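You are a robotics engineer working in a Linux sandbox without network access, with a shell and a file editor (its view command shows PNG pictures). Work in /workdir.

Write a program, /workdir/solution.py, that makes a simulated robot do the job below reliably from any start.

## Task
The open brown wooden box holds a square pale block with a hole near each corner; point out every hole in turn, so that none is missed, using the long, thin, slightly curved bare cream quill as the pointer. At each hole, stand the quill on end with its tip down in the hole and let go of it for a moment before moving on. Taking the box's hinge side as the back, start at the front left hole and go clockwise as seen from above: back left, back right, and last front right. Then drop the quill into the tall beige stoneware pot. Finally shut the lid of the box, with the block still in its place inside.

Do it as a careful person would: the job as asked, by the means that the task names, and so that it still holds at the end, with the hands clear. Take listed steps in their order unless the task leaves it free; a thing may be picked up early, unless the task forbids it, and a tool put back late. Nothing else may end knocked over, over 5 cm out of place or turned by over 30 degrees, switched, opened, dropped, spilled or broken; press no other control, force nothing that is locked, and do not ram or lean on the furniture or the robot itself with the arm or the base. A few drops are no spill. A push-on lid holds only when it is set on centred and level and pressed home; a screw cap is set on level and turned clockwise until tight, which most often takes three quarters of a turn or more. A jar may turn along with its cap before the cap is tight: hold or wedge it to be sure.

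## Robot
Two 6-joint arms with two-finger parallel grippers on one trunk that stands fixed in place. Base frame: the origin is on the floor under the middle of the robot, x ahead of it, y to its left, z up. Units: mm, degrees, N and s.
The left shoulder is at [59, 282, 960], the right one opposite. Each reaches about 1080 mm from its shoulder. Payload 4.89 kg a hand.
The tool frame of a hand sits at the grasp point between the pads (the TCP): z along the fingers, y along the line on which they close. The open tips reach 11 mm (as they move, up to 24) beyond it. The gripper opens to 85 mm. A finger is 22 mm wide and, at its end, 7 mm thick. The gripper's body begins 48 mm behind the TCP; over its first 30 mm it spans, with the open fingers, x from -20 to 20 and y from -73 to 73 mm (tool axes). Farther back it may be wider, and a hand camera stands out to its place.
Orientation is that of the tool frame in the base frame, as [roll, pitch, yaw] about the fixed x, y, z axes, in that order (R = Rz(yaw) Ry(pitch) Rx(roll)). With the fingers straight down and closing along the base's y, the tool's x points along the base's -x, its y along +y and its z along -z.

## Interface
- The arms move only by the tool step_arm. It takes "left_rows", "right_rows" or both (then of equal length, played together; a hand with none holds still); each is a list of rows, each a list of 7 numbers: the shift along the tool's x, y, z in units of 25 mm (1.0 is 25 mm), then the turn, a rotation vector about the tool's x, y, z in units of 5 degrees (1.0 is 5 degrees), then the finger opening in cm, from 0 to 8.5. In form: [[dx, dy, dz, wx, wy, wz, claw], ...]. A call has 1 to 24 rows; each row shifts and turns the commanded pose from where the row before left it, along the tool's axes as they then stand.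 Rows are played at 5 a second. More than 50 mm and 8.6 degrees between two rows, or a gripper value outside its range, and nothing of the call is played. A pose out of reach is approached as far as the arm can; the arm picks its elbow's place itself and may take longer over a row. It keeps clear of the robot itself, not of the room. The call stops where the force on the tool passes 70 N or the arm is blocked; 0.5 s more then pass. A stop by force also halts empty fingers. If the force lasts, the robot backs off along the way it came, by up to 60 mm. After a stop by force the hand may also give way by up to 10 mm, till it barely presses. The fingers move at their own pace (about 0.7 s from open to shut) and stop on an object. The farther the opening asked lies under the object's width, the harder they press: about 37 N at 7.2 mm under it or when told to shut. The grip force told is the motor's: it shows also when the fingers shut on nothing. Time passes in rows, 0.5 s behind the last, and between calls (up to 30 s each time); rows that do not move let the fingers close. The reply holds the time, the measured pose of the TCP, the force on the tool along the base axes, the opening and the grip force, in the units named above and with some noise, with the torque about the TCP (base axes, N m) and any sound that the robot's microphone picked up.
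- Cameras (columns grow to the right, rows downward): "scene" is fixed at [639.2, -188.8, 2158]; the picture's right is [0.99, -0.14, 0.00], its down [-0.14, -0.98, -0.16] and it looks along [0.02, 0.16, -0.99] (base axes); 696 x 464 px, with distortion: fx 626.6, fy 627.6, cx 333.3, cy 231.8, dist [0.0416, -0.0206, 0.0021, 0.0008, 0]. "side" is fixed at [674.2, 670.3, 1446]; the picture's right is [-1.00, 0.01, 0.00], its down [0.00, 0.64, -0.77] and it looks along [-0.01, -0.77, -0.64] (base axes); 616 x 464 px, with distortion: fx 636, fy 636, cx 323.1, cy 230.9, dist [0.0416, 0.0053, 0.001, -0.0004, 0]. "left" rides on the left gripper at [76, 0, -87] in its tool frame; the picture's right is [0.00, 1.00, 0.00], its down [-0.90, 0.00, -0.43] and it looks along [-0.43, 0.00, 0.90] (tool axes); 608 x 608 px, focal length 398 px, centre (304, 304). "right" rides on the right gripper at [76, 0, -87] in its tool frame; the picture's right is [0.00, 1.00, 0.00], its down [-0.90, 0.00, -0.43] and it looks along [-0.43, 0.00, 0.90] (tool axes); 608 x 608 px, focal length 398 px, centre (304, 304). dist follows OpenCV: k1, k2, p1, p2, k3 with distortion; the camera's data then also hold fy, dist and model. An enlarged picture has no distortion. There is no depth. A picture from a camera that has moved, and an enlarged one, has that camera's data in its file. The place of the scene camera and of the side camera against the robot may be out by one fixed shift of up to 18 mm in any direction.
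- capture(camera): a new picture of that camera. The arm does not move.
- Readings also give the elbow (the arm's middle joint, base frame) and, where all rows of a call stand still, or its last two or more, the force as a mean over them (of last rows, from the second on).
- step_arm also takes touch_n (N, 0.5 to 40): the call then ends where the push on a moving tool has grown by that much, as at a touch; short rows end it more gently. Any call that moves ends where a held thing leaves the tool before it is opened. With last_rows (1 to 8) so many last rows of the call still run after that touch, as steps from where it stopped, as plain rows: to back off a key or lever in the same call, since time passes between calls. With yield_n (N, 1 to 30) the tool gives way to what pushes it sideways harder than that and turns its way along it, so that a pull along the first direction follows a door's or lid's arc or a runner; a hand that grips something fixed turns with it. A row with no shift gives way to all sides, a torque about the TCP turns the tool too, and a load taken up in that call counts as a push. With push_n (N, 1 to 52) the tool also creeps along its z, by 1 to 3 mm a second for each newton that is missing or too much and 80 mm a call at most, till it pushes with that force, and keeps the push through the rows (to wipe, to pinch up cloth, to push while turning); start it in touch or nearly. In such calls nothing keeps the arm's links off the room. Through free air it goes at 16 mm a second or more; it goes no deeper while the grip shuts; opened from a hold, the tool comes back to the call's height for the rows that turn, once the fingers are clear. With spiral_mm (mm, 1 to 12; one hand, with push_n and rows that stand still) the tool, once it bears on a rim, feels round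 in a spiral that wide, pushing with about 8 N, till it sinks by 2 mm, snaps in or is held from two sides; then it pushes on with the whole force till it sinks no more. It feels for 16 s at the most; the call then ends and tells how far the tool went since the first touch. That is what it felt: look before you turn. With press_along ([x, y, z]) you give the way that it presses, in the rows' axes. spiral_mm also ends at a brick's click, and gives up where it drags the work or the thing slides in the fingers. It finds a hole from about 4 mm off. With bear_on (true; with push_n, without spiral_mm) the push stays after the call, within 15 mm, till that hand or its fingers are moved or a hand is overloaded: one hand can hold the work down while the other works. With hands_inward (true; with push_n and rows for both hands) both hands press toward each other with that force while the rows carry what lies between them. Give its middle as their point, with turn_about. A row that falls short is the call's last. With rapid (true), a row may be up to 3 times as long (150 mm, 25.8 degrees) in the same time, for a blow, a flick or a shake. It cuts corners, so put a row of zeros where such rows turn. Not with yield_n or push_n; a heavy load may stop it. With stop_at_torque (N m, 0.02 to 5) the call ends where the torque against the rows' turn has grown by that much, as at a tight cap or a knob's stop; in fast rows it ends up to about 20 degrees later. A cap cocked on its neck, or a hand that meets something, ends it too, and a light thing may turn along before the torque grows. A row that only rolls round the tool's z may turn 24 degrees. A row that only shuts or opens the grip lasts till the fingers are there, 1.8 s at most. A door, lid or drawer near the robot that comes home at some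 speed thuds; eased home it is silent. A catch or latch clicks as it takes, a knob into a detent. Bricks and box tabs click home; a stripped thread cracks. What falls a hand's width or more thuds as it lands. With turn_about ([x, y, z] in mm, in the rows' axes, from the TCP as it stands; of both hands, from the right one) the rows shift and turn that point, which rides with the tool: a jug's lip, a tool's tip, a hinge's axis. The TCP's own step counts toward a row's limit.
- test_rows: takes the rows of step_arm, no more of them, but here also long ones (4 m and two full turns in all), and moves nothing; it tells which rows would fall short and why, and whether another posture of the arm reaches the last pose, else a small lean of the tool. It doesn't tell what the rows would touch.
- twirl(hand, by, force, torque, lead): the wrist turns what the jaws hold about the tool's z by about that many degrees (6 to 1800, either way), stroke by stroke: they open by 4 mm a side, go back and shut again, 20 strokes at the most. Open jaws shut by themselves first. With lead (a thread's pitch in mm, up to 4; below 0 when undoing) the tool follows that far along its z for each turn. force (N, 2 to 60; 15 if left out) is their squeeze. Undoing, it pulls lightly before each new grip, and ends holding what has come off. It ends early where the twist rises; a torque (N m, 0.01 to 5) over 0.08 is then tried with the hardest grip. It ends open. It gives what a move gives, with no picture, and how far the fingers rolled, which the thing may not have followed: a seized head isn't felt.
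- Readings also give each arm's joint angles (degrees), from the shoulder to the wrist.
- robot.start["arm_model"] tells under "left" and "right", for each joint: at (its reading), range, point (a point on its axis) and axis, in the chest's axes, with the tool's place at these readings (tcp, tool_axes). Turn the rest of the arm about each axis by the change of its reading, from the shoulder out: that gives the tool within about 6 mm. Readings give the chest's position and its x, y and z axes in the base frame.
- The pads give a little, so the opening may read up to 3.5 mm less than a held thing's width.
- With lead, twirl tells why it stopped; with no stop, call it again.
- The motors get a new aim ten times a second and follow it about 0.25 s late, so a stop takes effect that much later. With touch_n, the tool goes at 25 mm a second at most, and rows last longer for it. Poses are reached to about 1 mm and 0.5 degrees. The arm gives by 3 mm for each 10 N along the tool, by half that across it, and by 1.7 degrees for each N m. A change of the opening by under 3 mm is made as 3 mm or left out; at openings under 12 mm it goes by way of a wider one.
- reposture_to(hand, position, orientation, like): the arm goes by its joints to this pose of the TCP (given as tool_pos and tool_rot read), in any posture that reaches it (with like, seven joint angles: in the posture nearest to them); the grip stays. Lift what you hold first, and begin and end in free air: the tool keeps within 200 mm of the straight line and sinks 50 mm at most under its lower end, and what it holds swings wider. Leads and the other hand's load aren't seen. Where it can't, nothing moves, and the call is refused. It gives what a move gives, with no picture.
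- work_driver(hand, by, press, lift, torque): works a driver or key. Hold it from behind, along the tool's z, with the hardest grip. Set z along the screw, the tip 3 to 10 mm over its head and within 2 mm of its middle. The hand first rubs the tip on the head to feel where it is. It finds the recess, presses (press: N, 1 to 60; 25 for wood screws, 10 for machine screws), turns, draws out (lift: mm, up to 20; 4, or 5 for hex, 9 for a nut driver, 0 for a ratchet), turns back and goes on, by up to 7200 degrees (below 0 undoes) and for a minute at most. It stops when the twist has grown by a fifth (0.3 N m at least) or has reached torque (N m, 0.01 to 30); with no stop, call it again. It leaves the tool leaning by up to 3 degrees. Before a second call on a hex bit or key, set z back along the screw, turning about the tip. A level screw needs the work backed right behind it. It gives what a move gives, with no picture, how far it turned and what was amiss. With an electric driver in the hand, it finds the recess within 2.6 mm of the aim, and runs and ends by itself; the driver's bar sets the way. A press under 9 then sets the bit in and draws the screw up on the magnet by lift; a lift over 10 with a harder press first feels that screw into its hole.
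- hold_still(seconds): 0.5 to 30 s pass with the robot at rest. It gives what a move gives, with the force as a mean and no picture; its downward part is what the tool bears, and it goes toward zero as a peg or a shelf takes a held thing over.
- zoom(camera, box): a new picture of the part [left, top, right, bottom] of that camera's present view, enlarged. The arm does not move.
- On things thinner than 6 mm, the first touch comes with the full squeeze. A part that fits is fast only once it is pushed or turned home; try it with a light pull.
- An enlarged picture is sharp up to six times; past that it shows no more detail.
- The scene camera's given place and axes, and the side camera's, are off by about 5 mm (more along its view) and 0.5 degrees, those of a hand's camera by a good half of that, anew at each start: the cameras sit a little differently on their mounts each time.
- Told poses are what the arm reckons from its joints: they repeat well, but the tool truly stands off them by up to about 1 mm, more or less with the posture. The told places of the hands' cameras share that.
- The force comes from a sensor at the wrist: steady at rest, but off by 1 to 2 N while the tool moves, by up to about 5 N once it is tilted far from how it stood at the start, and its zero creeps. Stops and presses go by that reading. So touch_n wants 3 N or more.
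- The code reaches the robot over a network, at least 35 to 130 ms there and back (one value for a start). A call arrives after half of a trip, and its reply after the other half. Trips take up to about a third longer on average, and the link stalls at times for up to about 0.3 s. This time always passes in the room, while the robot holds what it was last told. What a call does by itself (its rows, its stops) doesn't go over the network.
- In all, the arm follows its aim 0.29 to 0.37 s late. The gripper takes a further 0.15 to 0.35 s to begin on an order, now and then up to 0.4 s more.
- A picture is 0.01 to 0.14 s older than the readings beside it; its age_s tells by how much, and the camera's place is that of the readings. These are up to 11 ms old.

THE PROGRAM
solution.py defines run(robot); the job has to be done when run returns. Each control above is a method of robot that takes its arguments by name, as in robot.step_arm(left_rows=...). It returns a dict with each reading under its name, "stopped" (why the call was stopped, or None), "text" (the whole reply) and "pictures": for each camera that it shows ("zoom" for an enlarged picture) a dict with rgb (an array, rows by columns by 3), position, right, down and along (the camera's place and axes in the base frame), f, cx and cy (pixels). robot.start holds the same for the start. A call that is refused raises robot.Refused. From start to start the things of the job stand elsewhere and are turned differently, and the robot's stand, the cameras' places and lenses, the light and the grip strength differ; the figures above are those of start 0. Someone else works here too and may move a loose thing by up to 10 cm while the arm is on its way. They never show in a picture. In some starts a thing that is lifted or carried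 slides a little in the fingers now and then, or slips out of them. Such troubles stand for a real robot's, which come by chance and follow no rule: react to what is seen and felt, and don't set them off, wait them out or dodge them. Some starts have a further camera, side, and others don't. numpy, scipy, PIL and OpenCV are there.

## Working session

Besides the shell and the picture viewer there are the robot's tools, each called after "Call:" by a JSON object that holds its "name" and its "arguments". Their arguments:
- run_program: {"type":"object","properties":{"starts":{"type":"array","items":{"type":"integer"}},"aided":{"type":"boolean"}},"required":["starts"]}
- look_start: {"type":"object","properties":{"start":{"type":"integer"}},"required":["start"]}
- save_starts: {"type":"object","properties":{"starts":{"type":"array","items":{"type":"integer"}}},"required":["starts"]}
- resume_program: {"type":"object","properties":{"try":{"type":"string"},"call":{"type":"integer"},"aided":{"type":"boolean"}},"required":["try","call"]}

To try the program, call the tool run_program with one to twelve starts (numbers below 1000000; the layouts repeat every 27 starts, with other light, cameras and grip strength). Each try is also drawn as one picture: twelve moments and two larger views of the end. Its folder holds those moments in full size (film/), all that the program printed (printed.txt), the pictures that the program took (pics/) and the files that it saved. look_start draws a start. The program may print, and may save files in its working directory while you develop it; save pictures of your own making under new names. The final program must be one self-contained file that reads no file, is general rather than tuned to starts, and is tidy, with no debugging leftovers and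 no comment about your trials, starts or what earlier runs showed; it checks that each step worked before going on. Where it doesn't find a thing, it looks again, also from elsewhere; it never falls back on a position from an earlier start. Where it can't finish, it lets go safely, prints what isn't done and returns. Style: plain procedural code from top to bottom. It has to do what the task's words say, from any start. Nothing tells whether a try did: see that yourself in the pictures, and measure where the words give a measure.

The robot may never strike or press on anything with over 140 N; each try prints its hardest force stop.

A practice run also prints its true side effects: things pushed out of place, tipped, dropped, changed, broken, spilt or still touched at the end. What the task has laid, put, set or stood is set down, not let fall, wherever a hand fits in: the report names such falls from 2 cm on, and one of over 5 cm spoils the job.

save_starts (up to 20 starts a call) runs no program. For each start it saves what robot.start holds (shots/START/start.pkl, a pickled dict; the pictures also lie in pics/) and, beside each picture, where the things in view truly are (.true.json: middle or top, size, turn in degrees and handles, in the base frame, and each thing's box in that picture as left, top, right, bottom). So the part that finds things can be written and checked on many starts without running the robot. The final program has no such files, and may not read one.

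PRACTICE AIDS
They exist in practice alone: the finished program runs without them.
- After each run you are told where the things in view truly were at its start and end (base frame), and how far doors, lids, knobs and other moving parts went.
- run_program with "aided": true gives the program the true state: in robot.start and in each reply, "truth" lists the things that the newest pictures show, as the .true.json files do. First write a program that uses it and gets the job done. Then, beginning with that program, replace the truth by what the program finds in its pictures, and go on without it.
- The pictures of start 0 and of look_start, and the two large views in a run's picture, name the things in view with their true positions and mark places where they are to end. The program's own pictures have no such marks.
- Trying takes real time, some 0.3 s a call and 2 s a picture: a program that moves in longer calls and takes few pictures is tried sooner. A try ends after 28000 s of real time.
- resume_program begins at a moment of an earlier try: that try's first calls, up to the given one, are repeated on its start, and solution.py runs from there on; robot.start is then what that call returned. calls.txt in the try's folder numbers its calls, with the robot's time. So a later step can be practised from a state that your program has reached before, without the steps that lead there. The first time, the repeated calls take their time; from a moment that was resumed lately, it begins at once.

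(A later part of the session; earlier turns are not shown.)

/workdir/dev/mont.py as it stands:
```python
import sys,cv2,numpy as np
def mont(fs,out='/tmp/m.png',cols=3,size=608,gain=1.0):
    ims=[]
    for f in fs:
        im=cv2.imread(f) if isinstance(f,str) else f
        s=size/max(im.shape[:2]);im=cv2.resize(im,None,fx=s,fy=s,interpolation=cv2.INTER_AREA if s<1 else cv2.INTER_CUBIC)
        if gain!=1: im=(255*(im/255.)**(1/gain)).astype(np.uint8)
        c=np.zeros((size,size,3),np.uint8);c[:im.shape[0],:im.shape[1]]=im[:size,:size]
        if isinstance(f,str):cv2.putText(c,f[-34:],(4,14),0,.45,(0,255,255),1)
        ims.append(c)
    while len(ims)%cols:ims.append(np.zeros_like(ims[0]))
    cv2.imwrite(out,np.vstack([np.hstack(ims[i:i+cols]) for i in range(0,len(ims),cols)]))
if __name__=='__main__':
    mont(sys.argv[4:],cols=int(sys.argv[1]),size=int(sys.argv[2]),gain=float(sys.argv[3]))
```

View /workdir/runs/078_start60043/film.png

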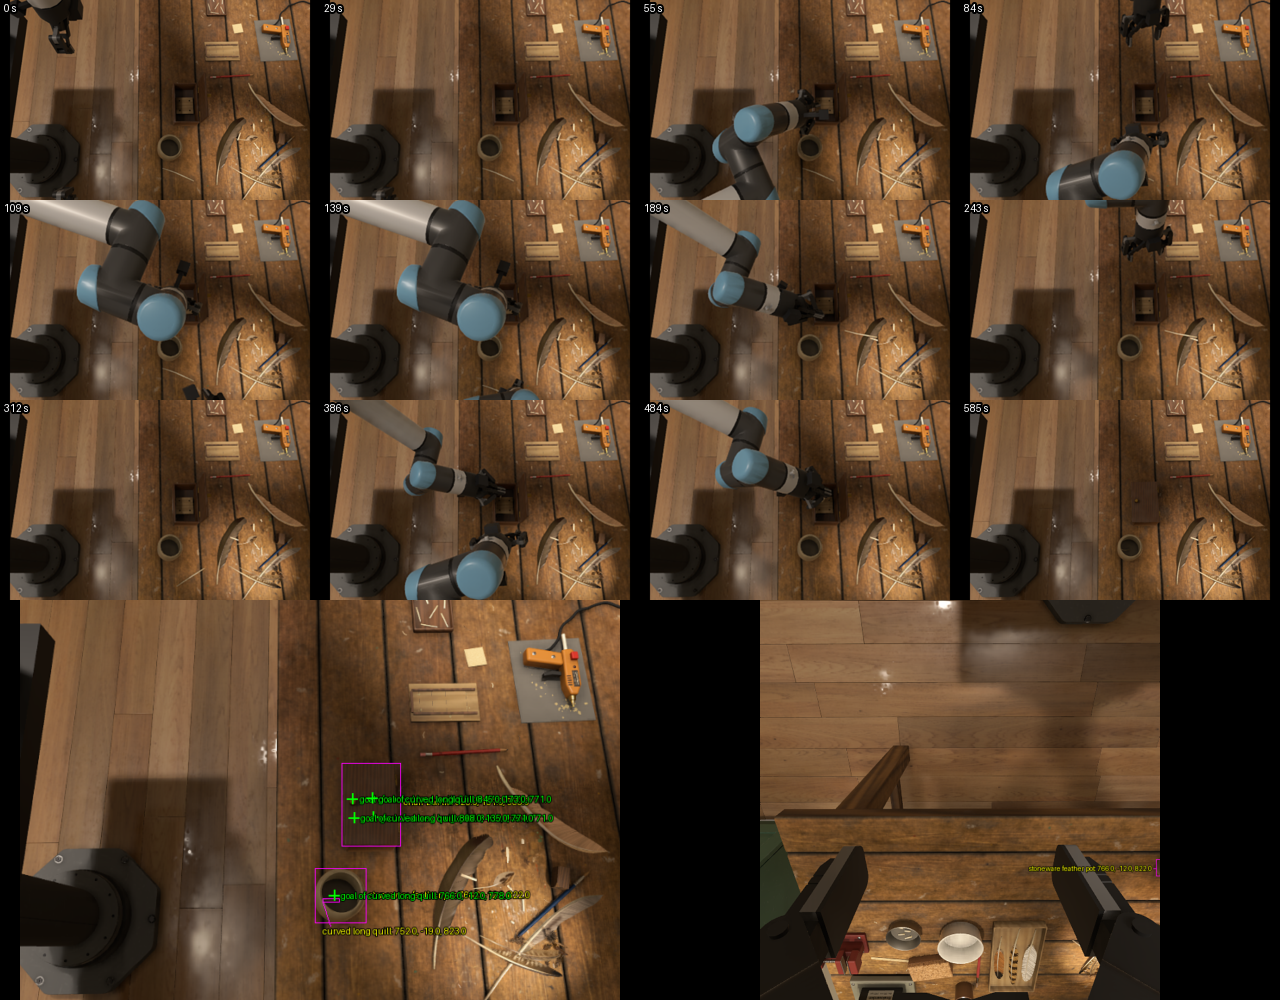

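```bash
cd /workdir && grep -E "zoom|capture" runs/078_start60043/calls.txt | awk '{printf "%s@%.0f%s ", $1,$2,substr($4,1,1)}'; echo; ls runs/078_start60043/pics/*.png | xargs -n1 basename | tr '\n' ' '; python3 dev/stands.py runs/078_start60043
```

```text
2@5c 3@6z 5@11z 6@11c 8@14z 9@15c 12@23z 13@23c 17@35z 18@35c 21@42z 22@42c 25@51z 26@51c 30@62z 32@67z 36@77z 38@81z 42@92c 44@97c 46@102c 47@103z 48@103z 49@103z 50@104z 52@108c 53@109z 57@120z 59@122z 74@154c 75@155z 80@171z 82@173z 95@199z 97@202z 100@209z 103@217z 105@223z 107@226z 110@234z 113@246z 115@250z 117@252z 120@263c 121@263z 124@271z 126@273z 141@306c 142@307z 146@320z 148@322z 158@346z 159@346z 160@346z 162@350z 163@350z 168@358z 169@358z 175@372z 176@372z 183@386z 185@388z 186@388z 192@402z 193@402z 200@416z 202@418z 203@418z 209@432z 210@432z 217@446z 219@448z 220@448z 226@462z 227@462z 234@476z 239@490c 248@513z 250@517z 252@519z 255@533z 257@537c 258@537c 261@544c 262@544c 275@576c 276@576c 
000_left.png 000_right.png 000_scene.png 000_side.png 002_left.png 003_zoom.png 006_zoom.png 007_left.png 010_zoom.png 011_left.png 015_zoom.png 016_left.png 022_zoom.png 023_right.png 027_zoom.png 028_right.png 032_zoom.png 033_right.png 039_zoom.png 042_zoom.png 047_zoom.png 049_zoom.png 055_left.png 058_left.png 060_left.png 061_zoom.png 063_zoom.png 064_zoom.png 065_zoom.png 067_right.png 068_zoom.png 074_zoom.png 076_zoom.png 095_right.png 096_zoom.png 103_zoom.png 105_zoom.png 120_zoom.png 123_zoom.png 126_zoom.png 130_zoom.png 132_zoom.png 135_zoom.png 138_zoom.png 142_zoom.png 144_zoom.png 146_zoom.png 150_left.png 151_zoom.png 154_zoom.png 156_zoom.png 173_right.png 174_zoom.png 179_zoom.png 181_zoom.png 192_zoom.png 193_zoom.png 194_zoom.png 197_zoom.png 198_zoom.png 203_zoom.png 204_zoom.png 211_zoom.png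 212_zoom.png 220_zoom.png 222_zoom.png 223_zoom.png 229_zoom.png 230_zoom.png 238_zoom.png 240_zoom.png 241_zoom.png 248_zoom.png 249_zoom.png 256_zoom.png 258_zoom.png 259_zoom.png 266_zoom.png 267_zoom.png 274_zoom.png 280_right.png 290_zoom.png 292_zoom.png 294_zoom.png 297_zoom.png 299_left.png 300_right.png 304_left.png 305_right.png 319_left.png 320_right.png [4]
```

```bash
cd /workdir && d=runs/078_start60043; ls $d/film | tr '\n' ' '; python3 dev/mont.py 4 420 1.2 $d/pics/{096_zoom,103_zoom,105_zoom,142_zoom,150_left,151_zoom,154_zoom,156_zoom}.png; awk '$2>150 && $2<205 || $2>268 && $2<310' $d/calls.txt | awk '{printf "%s@%.0f%s ", $1,$2,substr($4,1,1)}'
```

```text
00_0s.png 01_29s.png 02_55s.png 03_84s.png 04_109s.png 05_139s.png 06_189s.png 07_243s.png 08_312s.png 09_386s.png 10_484s.png 11_585s.png 72@151s 73@154s 74@154c 75@155z 76@158s 77@163s 78@168s 79@171s 80@171z 81@173s 82@173z 83@174s 84@176s 85@177s 86@179s 87@181s 88@183s 89@188s 90@189s 91@191s 92@193s 93@195s 94@199s 95@199z 96@202s 97@202z 123@271s 124@271z 125@273s 126@273z 127@274s 128@276s 129@277s 130@279s 131@281s 132@283s 133@286s 134@288s 135@290s 136@292s 137@294s 138@299s 139@301s 140@306s 141@306c 142@307z 
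```

View /tmp/m.png

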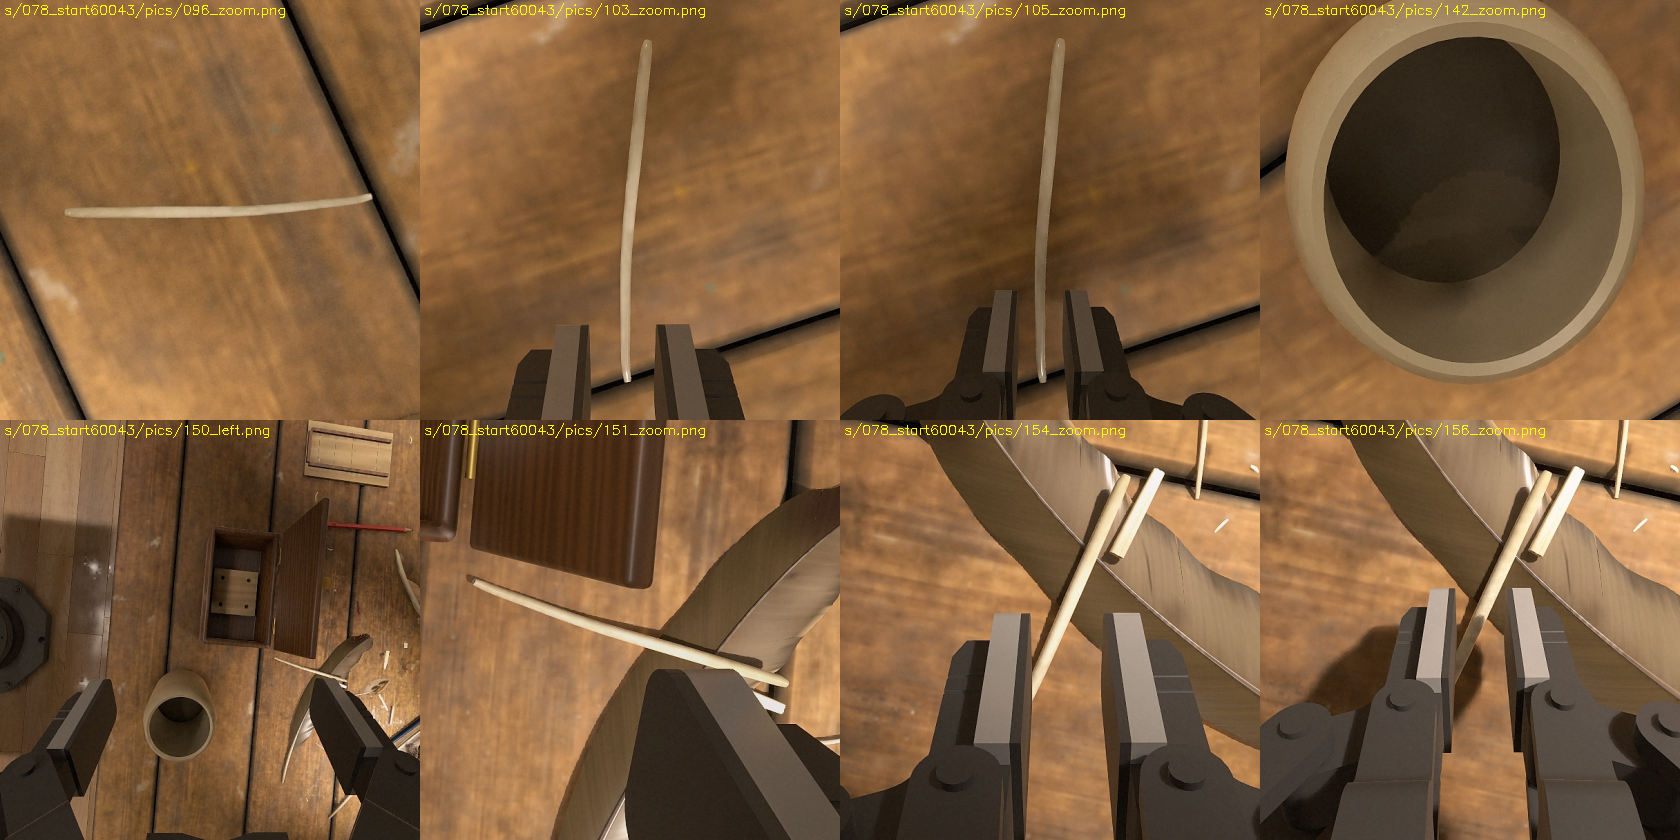

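```bash
cd /workdir && python3 - <<'EOF'
import cv2,numpy as np
d='runs/078_start60043/film/'
ims=[cv2.imread(d+f) for f in('00_0s.png','05_139s.png','06_189s.png','07_243s.png','08_312s.png','11_585s.png')]
print(ims[0].shape)
h,w=ims[0].shape[:2]
c=[cv2.resize(i[int(.48*h):int(.95*h),int(.55*w):int(.92*w)],None,fx=520/(.37*w),fy=520/(.37*w),interpolation=cv2.INTER_CUBIC) for i in ims]
cv2.imwrite('/tmp/m.png',np.vstack([np.hstack(c[:3]),np.hstack(c[3:])]))
EOF
```

```text
(400, 640, 3)
```

View /tmp/m.png

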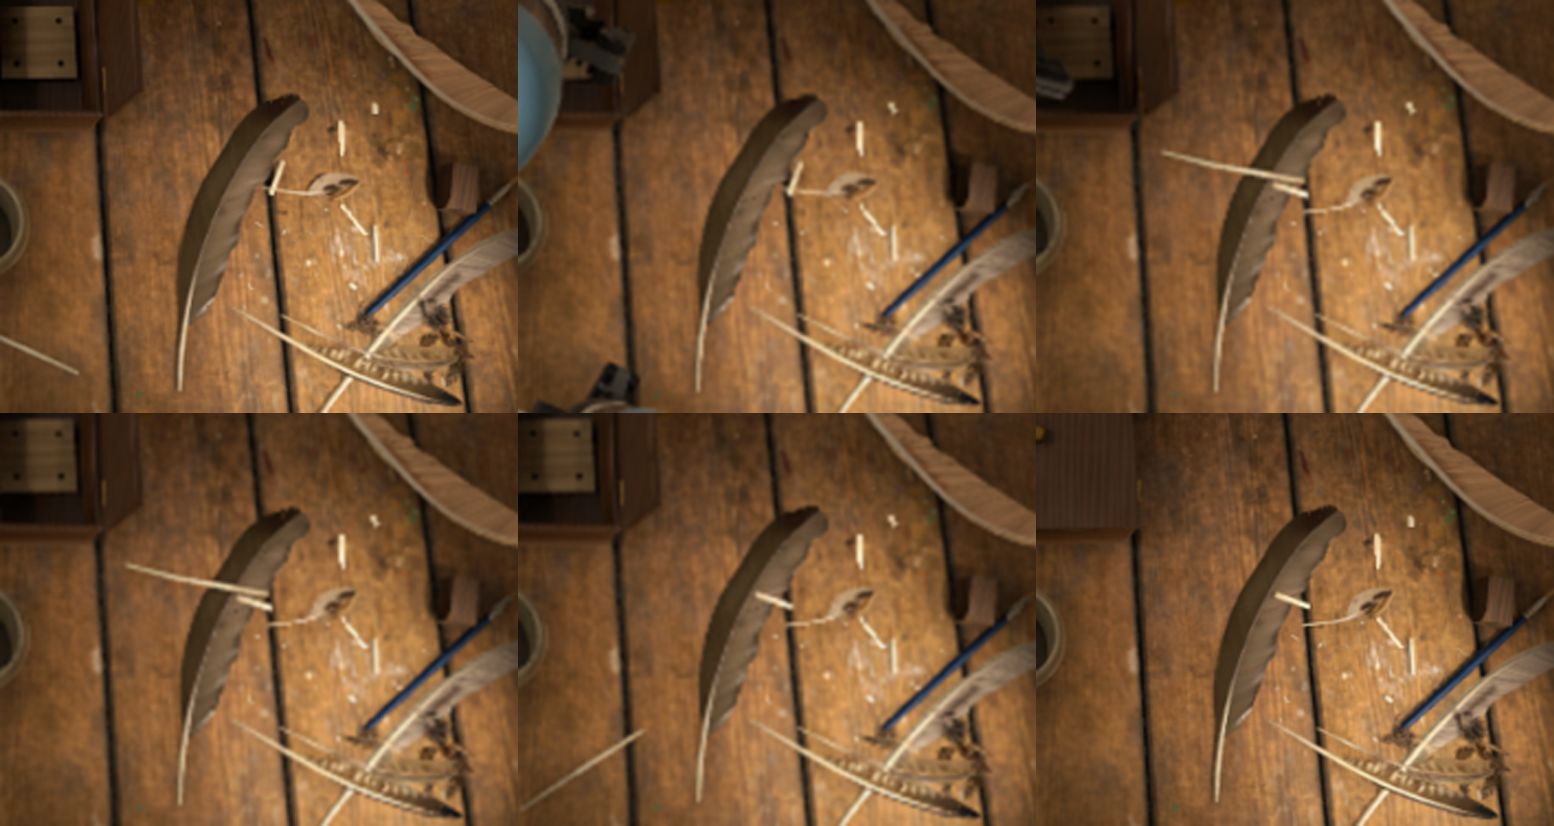

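```bash
cd /workdir && python3 dev/stands.py runs/078_start600{39,40,41,42,43,44} && python3 -c "
import cv2;a=cv2.imread('/tmp/m.png');cv2.imwrite('/tmp/a.png',a)" && python3 dev/stands.py runs/078_start600{45,46,47,48,49,50} && python3 -c "
import cv2,numpy as np
a=cv2.imread('/tmp/a.png');b=cv2.imread('/tmp/m.png');m=np.hstack([a,np.full((len(a),20,3),255,np.uint8),b]);cv2.imwrite('/tmp/m.png',cv2.resize(m,None,fx=.72,fy=.72,interpolation=cv2.INTER_AREA))"
```

```text
[4, 4, 5, 4, 4, 4]
[4, 5, 4, 4, 4, 4]
```

View /tmp/m.png

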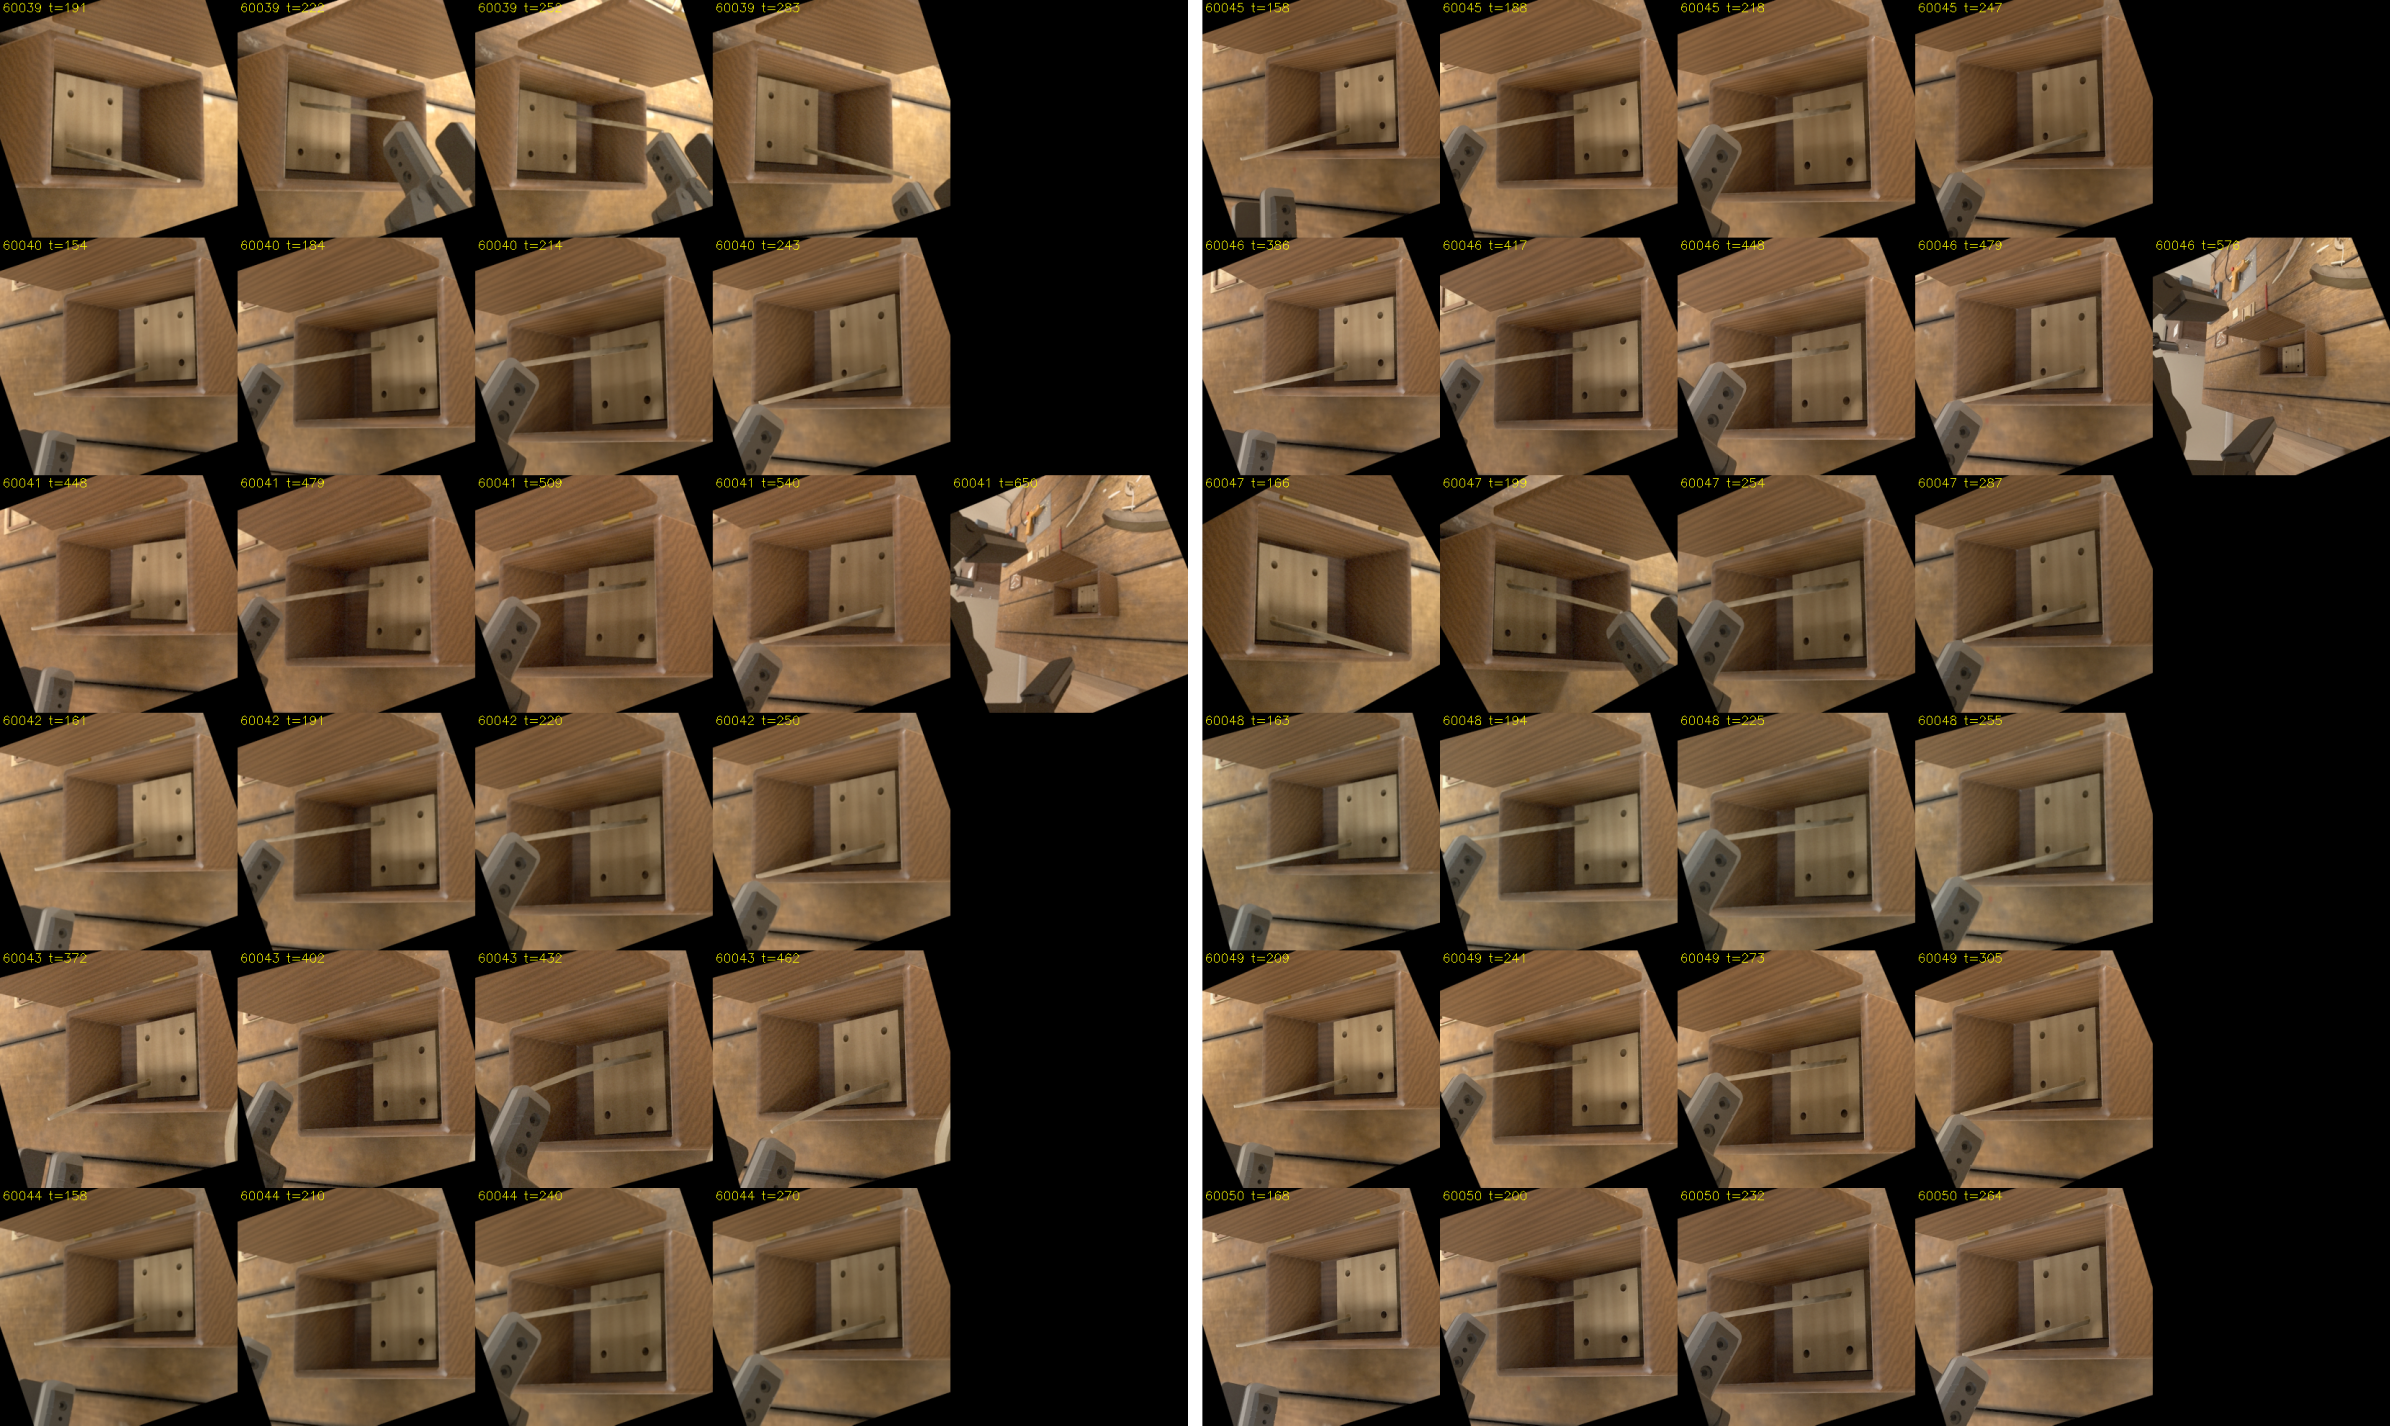

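Call:
{"name": "run_program", "arguments": {"starts": [60051,60052,60053,70001,70004,70007,70010,70013,70016,70019,70022,70025]}}

```text
start 60051: the program ran to its end; ended at 392 s after 188 calls; force stops 0; side effects: none; picture: runs/079_start60051/film.png
truly, at the start (base frame, mm): curved long quill middle [770.0, -152.0, 762.0], turned -180.0 degrees; first jig hole top [761.0, 169.0, 771.0], turned -90.0 degrees; third jig hole top [799.0, 169.0, 771.0], turned -90.0 degrees; fourth jig hole top [799.0, 131.0, 771.0], turned -90.0 degrees; second jig hole top [761.0, 131.0, 771.0], turned -90.0 degrees; stoneware feather pot middle [799.0, -315.0, 822.0], turned 139.0 degrees; chair box lid middle [832.0, 150.0, 882.0], turned to 92.1 degrees (shut 0.0, open 105.0)
truly, at the end (base frame, mm): curved long quill middle [787.0, -305.0, 823.0], turned 132.0 degrees; first jig hole top [760.0, 172.0, 771.0], turned -88.0 degrees; third jig hole top [798.0, 174.0, 771.0], turned -88.0 degrees; fourth jig hole top [799.0, 136.0, 771.0], turned -88.0 degrees; second jig hole top [761.0, 134.0, 771.0], turned -88.0 degrees; stoneware feather pot middle [799.0, -315.0, 822.0], turned 139.0 degrees; chair box lid middle [772.0, 150.0, 835.0], turned to -0.0 degrees (shut 0.0, open 105.0)
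truly, parts that move: chair box lid turns from 0 (shut) to 105 (open) degrees: 92.1 at the start, 0 to 93 on the way, -0 at the end
Done.

start 60052: the program ran to its end; ended at 501 s after 253 calls; force stops 0; side effects: none; picture: runs/079_start60052/film.png
truly, at the start (base frame, mm): curved long quill middle [839.0, -55.0, 762.0], turned 37.0 degrees; first jig hole top [811.0, 219.0, 771.0], turned -90.0 degrees; third jig hole top [849.0, 219.0, 771.0], turned -90.0 degrees; fourth jig hole top [849.0, 181.0, 771.0], turned -90.0 degrees; second jig hole top [811.0, 181.0, 771.0], turned -90.0 degrees; stoneware feather pot middle [695.0, -189.0, 822.0], turned -68.0 degrees; chair box lid middle [882.0, 200.0, 882.0], turned to 92.1 degrees (shut 0.0, open 105.0)
truly, at the end (base frame, mm): curved long quill middle [689.0, -170.0, 824.0], turned 94.0 degrees; first jig hole top [805.0, 216.0, 771.0], turned -94.0 degrees; third jig hole top [843.0, 213.0, 771.0], turned -94.0 degrees; second jig hole top [803.0, 178.0, 771.0], turned -94.0 degrees; stoneware feather pot middle [695.0, -189.0, 822.0], turned -68.0 degrees; chair box lid middle [823.0, 201.0, 835.0], turned to -0.0 degrees (shut 0.0, open 105.0)
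truly, parts that move: chair box lid turns from 0 (shut) to 105 (open) degrees: 92.1 at the start, -0 to 93.1 on the way, -0 at the end
Trouble: the quill has left the fingers
Done.

start 60053: the program ran to its end; ended at 412 s after 200 calls; force stops 0; side effects: none; picture: runs/079_start60053/film.png
truly, at the start (base frame, mm): curved long quill middle [682.0, 106.0, 762.0], turned 26.0 degrees; first jig hole top [761.0, 269.0, 771.0], turned -90.0 degrees; third jig hole top [799.0, 269.0, 771.0], turned -90.0 degrees; fourth jig hole top [799.0, 231.0, 771.0], turned -90.0 degrees; second jig hole top [761.0, 231.0, 771.0], turned -90.0 degrees; stoneware feather pot middle [775.0, -81.0, 822.0], turned -115.0 degrees; chair box lid middle [832.0, 250.0, 882.0], turned to 92.1 degrees (shut 0.0, open 105.0); wooden chair box middle [780.0, 250.0, 795.0], turned -90.0 degrees
truly, at the end (base frame, mm): curved long quill middle [788.0, -76.0, 822.0], turned 11.0 degrees; first jig hole top [753.0, 266.0, 771.0], turned -88.0 degrees; third jig hole top [791.0, 267.0, 771.0], turned -88.0 degrees; fourth jig hole top [792.0, 229.0, 771.0], turned -88.0 degrees; second jig hole top [754.0, 228.0, 771.0], turned -88.0 degrees; stoneware feather pot middle [775.0, -81.0, 822.0], turned -115.0 degrees; chair box lid middle [772.0, 250.0, 835.0], turned to -0.0 degrees (shut 0.0, open 105.0)
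truly, parts that move: chair box lid turns from 0 (shut) to 105 (open) degrees: 92.1 at the start, -0 to 93.1 on the way, -0 at the end
Trouble: the quill has left the fingers
Done.

start 70001: the program ran to its end; ended at 382 s after 189 calls; force stops 0; side effects: none; picture: runs/079_start70001/film.png
truly, at the start (base frame, mm): curved long quill middle [638.0, -176.0, 762.0], turned 78.0 degrees; first jig hole top [761.0, 219.0, 771.0], turned -90.0 degrees; third jig hole top [799.0, 219.0, 771.0], turned -90.0 degrees; fourth jig hole top [799.0, 181.0, 771.0], turned -90.0 degrees; second jig hole top [761.0, 181.0, 771.0], turned -90.0 degrees; stoneware feather pot middle [751.0, 44.0, 822.0], turned 51.0 degrees; chair box lid middle [832.0, 200.0, 882.0], turned to 92.1 degrees (shut 0.0, open 105.0); wooden chair box middle [780.0, 200.0, 795.0], turned -90.0 degrees; four-hole leg jig middle [780.0, 200.0, 774.0], turned -90.0 degrees
truly, at the end (base frame, mm): curved long quill middle [738.0, 53.0, 823.0], turned 134.0 degrees; first jig hole top [762.0, 219.0, 771.0], turned -88.0 degrees; third jig hole top [800.0, 220.0, 771.0], turned -88.0 degrees; fourth jig hole top [801.0, 182.0, 771.0], turned -88.0 degrees; second jig hole top [763.0, 181.0, 771.0], turned -88.0 degrees; stoneware feather pot middle [751.0, 44.0, 822.0], turned 51.0 degrees; chair box lid middle [773.0, 199.0, 835.0], turned to -0.0 degrees (shut 0.0, open 105.0)
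truly, parts that move: chair box lid turns from 0 (shut) to 105 (open) degrees: 92.1 at the start, 0 to 93.1 on the way, -0 at the end
Done.

start 70004: the program ran to its end; ended at 420 s after 200 calls; force stops 0; side effects: none; picture: runs/079_start70004/film.png
truly, at the start (base frame, mm): curved long quill middle [760.0, -193.0, 762.0], turned 79.0 degrees; first jig hole top [811.0, 219.0, 771.0], turned -90.0 degrees; third jig hole top [849.0, 219.0, 771.0], turned -90.0 degrees; fourth jig hole top [849.0, 181.0, 771.0], turned -90.0 degrees; second jig hole top [811.0, 181.0, 771.0], turned -90.0 degrees; stoneware feather pot middle [821.0, -373.0, 822.0], turned 41.0 degrees; chair box lid middle [882.0, 200.0, 882.0], turned to 92.1 degrees (shut 0.0, open 105.0)
truly, at the end (base frame, mm): curved long quill middle [804.0, -375.0, 823.0], turned 179.0 degrees; first jig hole top [807.0, 221.0, 771.0], turned -90.0 degrees; third jig hole top [845.0, 221.0, 771.0], turned -90.0 degrees; fourth jig hole top [845.0, 183.0, 771.0], turned -90.0 degrees; second jig hole top [807.0, 183.0, 771.0], turned -90.0 degrees; stoneware feather pot middle [821.0, -373.0, 822.0], turned 41.0 degrees; chair box lid middle [822.0, 201.0, 835.0], turned to -0.0 degrees (shut 0.0, open 105.0)
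truly, parts that move: chair box lid turns from 0 (shut) to 105 (open) degrees: 92.1 at the start, 0 to 93.1 on the way, -0 at the end
Done.

start 70007: the program ran to its end; ended at 374 s after 186 calls; force stops 0; side effects: none; picture: runs/079_start70007/film.png
truly, at the start (base frame, mm): curved long quill middle [712.0, 99.0, 762.0], turned -55.0 degrees; first jig hole top [811.0, 219.0, 771.0], turned -90.0 degrees; third jig hole top [849.0, 219.0, 771.0], turned -90.0 degrees; fourth jig hole top [849.0, 181.0, 771.0], turned -90.0 degrees; second jig hole top [811.0, 181.0, 771.0], turned -90.0 degrees; stoneware feather pot middle [785.0, -356.0, 822.0], turned 154.0 degrees; chair box lid middle [882.0, 200.0, 882.0], turned to 92.1 degrees (shut 0.0, open 105.0)
truly, at the end (base frame, mm): curved long quill middle [771.0, -350.0, 822.0], turned 149.0 degrees; first jig hole top [811.0, 221.0, 771.0], turned -87.0 degrees; third jig hole top [849.0, 222.0, 771.0], turned -87.0 degrees; fourth jig hole top [851.0, 184.0, 771.0], turned -87.0 degrees; second jig hole top [813.0, 183.0, 771.0], turned -87.0 degrees; stoneware feather pot middle [785.0, -356.0, 822.0], turned 154.0 degrees; chair box lid middle [825.0, 201.0, 835.0], turned to -0.0 degrees (shut 0.0, open 105.0)
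truly, parts that move: chair box lid turns from 0 (shut) to 105 (open) degrees: 92.1 at the start, -0 to 93 on the way, -0 at the end; vice jaw slides from 0 (shut) to 12 (open) mm: 0 at the start, 0 to 0 on the way, 0 at the end
Done.

start 70010: the program ran to its end; ended at 547 s after 251 calls; force stops 0; side effects: none; picture: runs/079_start70010/film.png
truly, at the start (base frame, mm): curved long quill middle [831.0, -66.0, 762.0], turned -121.0 degrees; first jig hole top [811.0, 269.0, 771.0], turned -90.0 degrees; third jig hole top [849.0, 269.0, 771.0], turned -90.0 degrees; fourth jig hole top [849.0, 231.0, 771.0], turned -90.0 degrees; second jig hole top [811.0, 231.0, 771.0], turned -90.0 degrees; stoneware feather pot middle [698.0, 42.0, 822.0], turned -124.0 degrees; chair box lid middle [882.0, 250.0, 882.0], turned to 92.1 degrees (shut 0.0, open 105.0)
truly, at the end (base frame, mm): curved long quill middle [683.0, 49.0, 823.0], turned 165.0 degrees; first jig hole top [809.0, 273.0, 771.0], turned -87.0 degrees; third jig hole top [847.0, 275.0, 771.0], turned -87.0 degrees; fourth jig hole top [849.0, 237.0, 771.0], turned -87.0 degrees; second jig hole top [811.0, 235.0, 771.0], turned -87.0 degrees; stoneware feather pot middle [701.0, 47.0, 822.0], turned -122.0 degrees; chair box lid middle [823.0, 250.0, 835.0], turned to -0.0 degrees (shut 0.0, open 105.0)
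truly, parts that move: chair box lid turns from 0 (shut) to 105 (open) degrees: 92.1 at the start, -0 to 93.6 on the way, -0 at the end
Trouble: the quill has left the fingers
Trouble: the quill has left the fingers
Done.

start 70013: the program ran to its end; ended at 410 s after 186 calls; force stops 0; side effects: none; picture: runs/079_start70013/film.png
truly, at the start (base frame, mm): curved long quill middle [731.0, 15.0, 762.0], turned -76.0 degrees; first jig hole top [861.0, 219.0, 771.0], turned -90.0 degrees; third jig hole top [899.0, 219.0, 771.0], turned -90.0 degrees; fourth jig hole top [899.0, 181.0, 771.0], turned -90.0 degrees; second jig hole top [861.0, 181.0, 771.0], turned -90.0 degrees; stoneware feather pot middle [811.0, -158.0, 822.0], turned 138.0 degrees; chair box lid middle [932.0, 200.0, 882.0], turned to 92.1 degrees (shut 0.0, open 105.0)
truly, at the end (base frame, mm): curved long quill middle [797.0, -150.0, 823.0], turned 139.0 degrees; first jig hole top [858.0, 221.0, 771.0], turned -88.0 degrees; third jig hole top [896.0, 222.0, 771.0], turned -88.0 degrees; fourth jig hole top [897.0, 184.0, 771.0], turned -88.0 degrees; second jig hole top [859.0, 183.0, 771.0], turned -88.0 degrees; stoneware feather pot middle [811.0, -158.0, 822.0], turned 138.0 degrees; chair box lid middle [873.0, 200.0, 835.0], turned to -0.0 degrees (shut 0.0, open 105.0)
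truly, parts that move: chair box lid turns from 0 (shut) to 105 (open) degrees: 92.1 at the start, -0 to 93.1 on the way, -0 at the end
Done.

start 70016: the program ran to its end; ended at 349 s after 204 calls; force stops 0; side effects: quill upright curved on the floor; picture: runs/079_start70016/film.png
truly, at the start (base frame, mm): curved long quill middle [682.0, 106.0, 762.0], turned 26.0 degrees; first jig hole top [761.0, 269.0, 771.0], turned -90.0 degrees; third jig hole top [799.0, 269.0, 771.0], turned -90.0 degrees; fourth jig hole top [799.0, 231.0, 771.0], turned -90.0 degrees; second jig hole top [761.0, 231.0, 771.0], turned -90.0 degrees; stoneware feather pot middle [775.0, -81.0, 822.0], turned -115.0 degrees; chair box lid middle [832.0, 250.0, 882.0], turned to 92.1 degrees (shut 0.0, open 105.0); wooden chair box middle [780.0, 250.0, 795.0], turned -90.0 degrees; four-hole leg jig middle [780.0, 250.0, 774.0], turned -90.0 degrees
truly, at the end (base frame, mm): curved long quill middle [596.0, 238.0, 4.0], turned -15.0 degrees; first jig hole top [761.0, 269.0, 771.0], turned -90.0 degrees; third jig hole top [799.0, 269.0, 771.0], turned -90.0 degrees; fourth jig hole top [799.0, 231.0, 771.0], turned -90.0 degrees; second jig hole top [761.0, 231.0, 771.0], turned -90.0 degrees; stoneware feather pot middle [775.0, -81.0, 822.0], turned -115.0 degrees; chair box lid middle [832.0, 250.0, 882.0], turned to 92.1 degrees (shut 0.0, open 105.0)
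truly, parts that move: chair box lid turns from 0 (shut) to 105 (open) degrees: 92.1 at the start, 92.1 to 92.1 on the way, 92.1 at the end
Trouble: the quill has left the fingers
Trouble: the quill isn't found
Trouble: the quill isn't found
Trouble: the quill isn't found
Not done (the quill isn't found): pointing out the front left hole, pointing out the back left hole, pointing out the back right hole, pointing out the front right hole, dropping the quill into the pot, shutting the lid.

start 70019: the program ran to its end; ended at 455 s after 216 calls; force stops 0; side effects: none; picture: runs/079_start70019/film.png
truly, at the start (base frame, mm): curved long quill middle [890.0, -144.0, 762.0], turned 79.0 degrees; first jig hole top [811.0, 269.0, 771.0], turned -90.0 degrees; third jig hole top [849.0, 269.0, 771.0], turned -90.0 degrees; fourth jig hole top [849.0, 231.0, 771.0], turned -90.0 degrees; second jig hole top [811.0, 231.0, 771.0], turned -90.0 degrees; stoneware feather pot middle [864.0, -334.0, 822.0], turned -122.0 degrees; chair box lid middle [882.0, 250.0, 882.0], turned to 92.1 degrees (shut 0.0, open 105.0)
truly, at the end (base frame, mm): curved long quill middle [848.0, -336.0, 822.0], turned -178.0 degrees; first jig hole top [808.0, 274.0, 771.0], turned -89.0 degrees; third jig hole top [846.0, 274.0, 771.0], turned -89.0 degrees; fourth jig hole top [847.0, 236.0, 771.0], turned -89.0 degrees; second jig hole top [809.0, 236.0, 771.0], turned -89.0 degrees; stoneware feather pot middle [864.0, -334.0, 822.0], turned -122.0 degrees; chair box lid middle [823.0, 251.0, 835.0], turned to -0.0 degrees (shut 0.0, open 105.0)
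truly, parts that move: chair box lid turns from 0 (shut) to 105 (open) degrees: 92.1 at the start, -0 to 93 on the way, -0 at the end
Done.

start 70022: the program ran to its end; ended at 399 s after 183 calls; force stops 0; side effects: none; picture: runs/079_start70022/film.png
truly, at the start (base frame, mm): curved long quill middle [680.0, -1.0, 762.0], turned -162.0 degrees; first jig hole top [761.0, 169.0, 771.0], turned -90.0 degrees; third jig hole top [799.0, 169.0, 771.0], turned -90.0 degrees; fourth jig hole top [799.0, 131.0, 771.0], turned -90.0 degrees; second jig hole top [761.0, 131.0, 771.0], turned -90.0 degrees; stoneware feather pot middle [713.0, -175.0, 822.0], turned 145.0 degrees; chair box lid middle [832.0, 150.0, 882.0], turned to 92.1 degrees (shut 0.0, open 105.0)
truly, at the end (base frame, mm): curved long quill middle [696.0, -173.0, 823.0], turned 165.0 degrees; first jig hole top [758.0, 170.0, 771.0], turned -90.0 degrees; third jig hole top [796.0, 171.0, 771.0], turned -90.0 degrees; fourth jig hole top [797.0, 133.0, 771.0], turned -90.0 degrees; second jig hole top [759.0, 132.0, 771.0], turned -90.0 degrees; stoneware feather pot middle [713.0, -175.0, 822.0], turned 145.0 degrees; chair box lid middle [772.0, 150.0, 835.0], turned to -0.0 degrees (shut 0.0, open 105.0)
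truly, parts that move: chair box lid turns from 0 (shut) to 105 (open) degrees: 92.1 at the start, -0 to 93.1 on the way, -0 at the end
Done.

start 70025: the program ran to its end; ended at 395 s after 187 calls; force stops 0; side effects: none; picture: runs/079_start70025/film.png
truly, at the start (base frame, mm): curved long quill middle [794.0, -111.0, 762.0], turned -130.0 degrees; first jig hole top [761.0, 169.0, 771.0], turned -90.0 degrees; third jig hole top [799.0, 169.0, 771.0], turned -90.0 degrees; fourth jig hole top [799.0, 131.0, 771.0], turned -90.0 degrees; second jig hole top [761.0, 131.0, 771.0], turned -90.0 degrees; stoneware feather pot middle [806.0, -448.0, 822.0], turned -144.0 degrees; chair box lid middle [832.0, 150.0, 882.0], turned to 92.1 degrees (shut 0.0, open 105.0)
truly, at the end (base frame, mm): curved long quill middle [790.0, -446.0, 823.0], turned 168.0 degrees; first jig hole top [760.0, 173.0, 771.0], turned -90.0 degrees; third jig hole top [798.0, 173.0, 771.0], turned -90.0 degrees; fourth jig hole top [798.0, 135.0, 771.0], turned -90.0 degrees; second jig hole top [760.0, 135.0, 771.0], turned -90.0 degrees; stoneware feather pot middle [806.0, -448.0, 822.0], turned -144.0 degrees; chair box lid middle [772.0, 150.0, 835.0], turned to -0.0 degrees (shut 0.0, open 105.0)
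truly, parts that move: chair box lid turns from 0 (shut) to 105 (open) degrees: 92.1 at the start, -0 to 93.1 on the way, -0 at the end; vice jaw slides from 0 (shut) to 12 (open) mm: 0 at the start, 0 to 0 on the way, 0 at the end
Done.
```

```bash
cd /workdir && cmp solution.py dev/final_v5.txt && echo same && ls runs | grep '^079' && cat dev/stands.py
```

```text
same
079_start60051
079_start60052
079_start60053
079_start70001
079_start70004
079_start70007
079_start70010
079_start70013
079_start70016
079_start70019
079_start70022
079_start70025
"""Montage of the watcher's picture after each release: rows = tries, columns = releases in time order."""
import sys,glob,cv2,json,numpy as np
rows=[]
for d in sys.argv[1:]:
    C=[l.split() for l in open(d+'/calls.txt')];C=[(int(c[0]),float(c[1]),c[3]) for c in C]
    pics=sorted(p for p in glob.glob(d+'/pics/*.png') if '/000_' not in p)
    shots=[i for i,c in enumerate(C) if c[2] in('zoom','capture')]
    assert len(shots)==len(pics),(len(shots),len(pics))
    P=dict(zip(shots,pics));row=[]
    for i in shots:
        if i+1 in P and i+2 not in P and all(C[i-k][2]=='step_arm' for k in(1,2,3,4)):
            dt=[C[i-k][1]-C[i-k-1][1] for k in(1,2,3)]
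            if 3.1<dt[0]<3.9 and 1.2<dt[1]<2.6 and 1.2<dt[2]<2.6:
                im=cv2.imread(P[i+1]);j=json.load(open(P[i+1][:-3]+'json'))
                # turn the picture so that the hinge side (+x) is up
                a=np.degrees(np.arctan2(j['right'][0],-j['down'][0]))
                im=cv2.warpAffine(im,cv2.getRotationMatrix2D((304,304),a,1),(608,608))
                im=(255*(cv2.resize(im,(330,330),interpolation=cv2.INTER_AREA)/255.)**.6).astype(np.uint8)
                cv2.putText(im,'%s t=%.0f'%(d.split('start')[1],C[i][1]),(3,16),0,.55,(0,255,255),1);row.append(im)
    rows.append(row)
n=max(map(len,rows))
cv2.imwrite('/tmp/m.png',np.vstack([np.hstack(r+[np.zeros((330,330,3),np.uint8)]*(n-len(r))) for r in rows]))
print([len(r) for r in rows])
```

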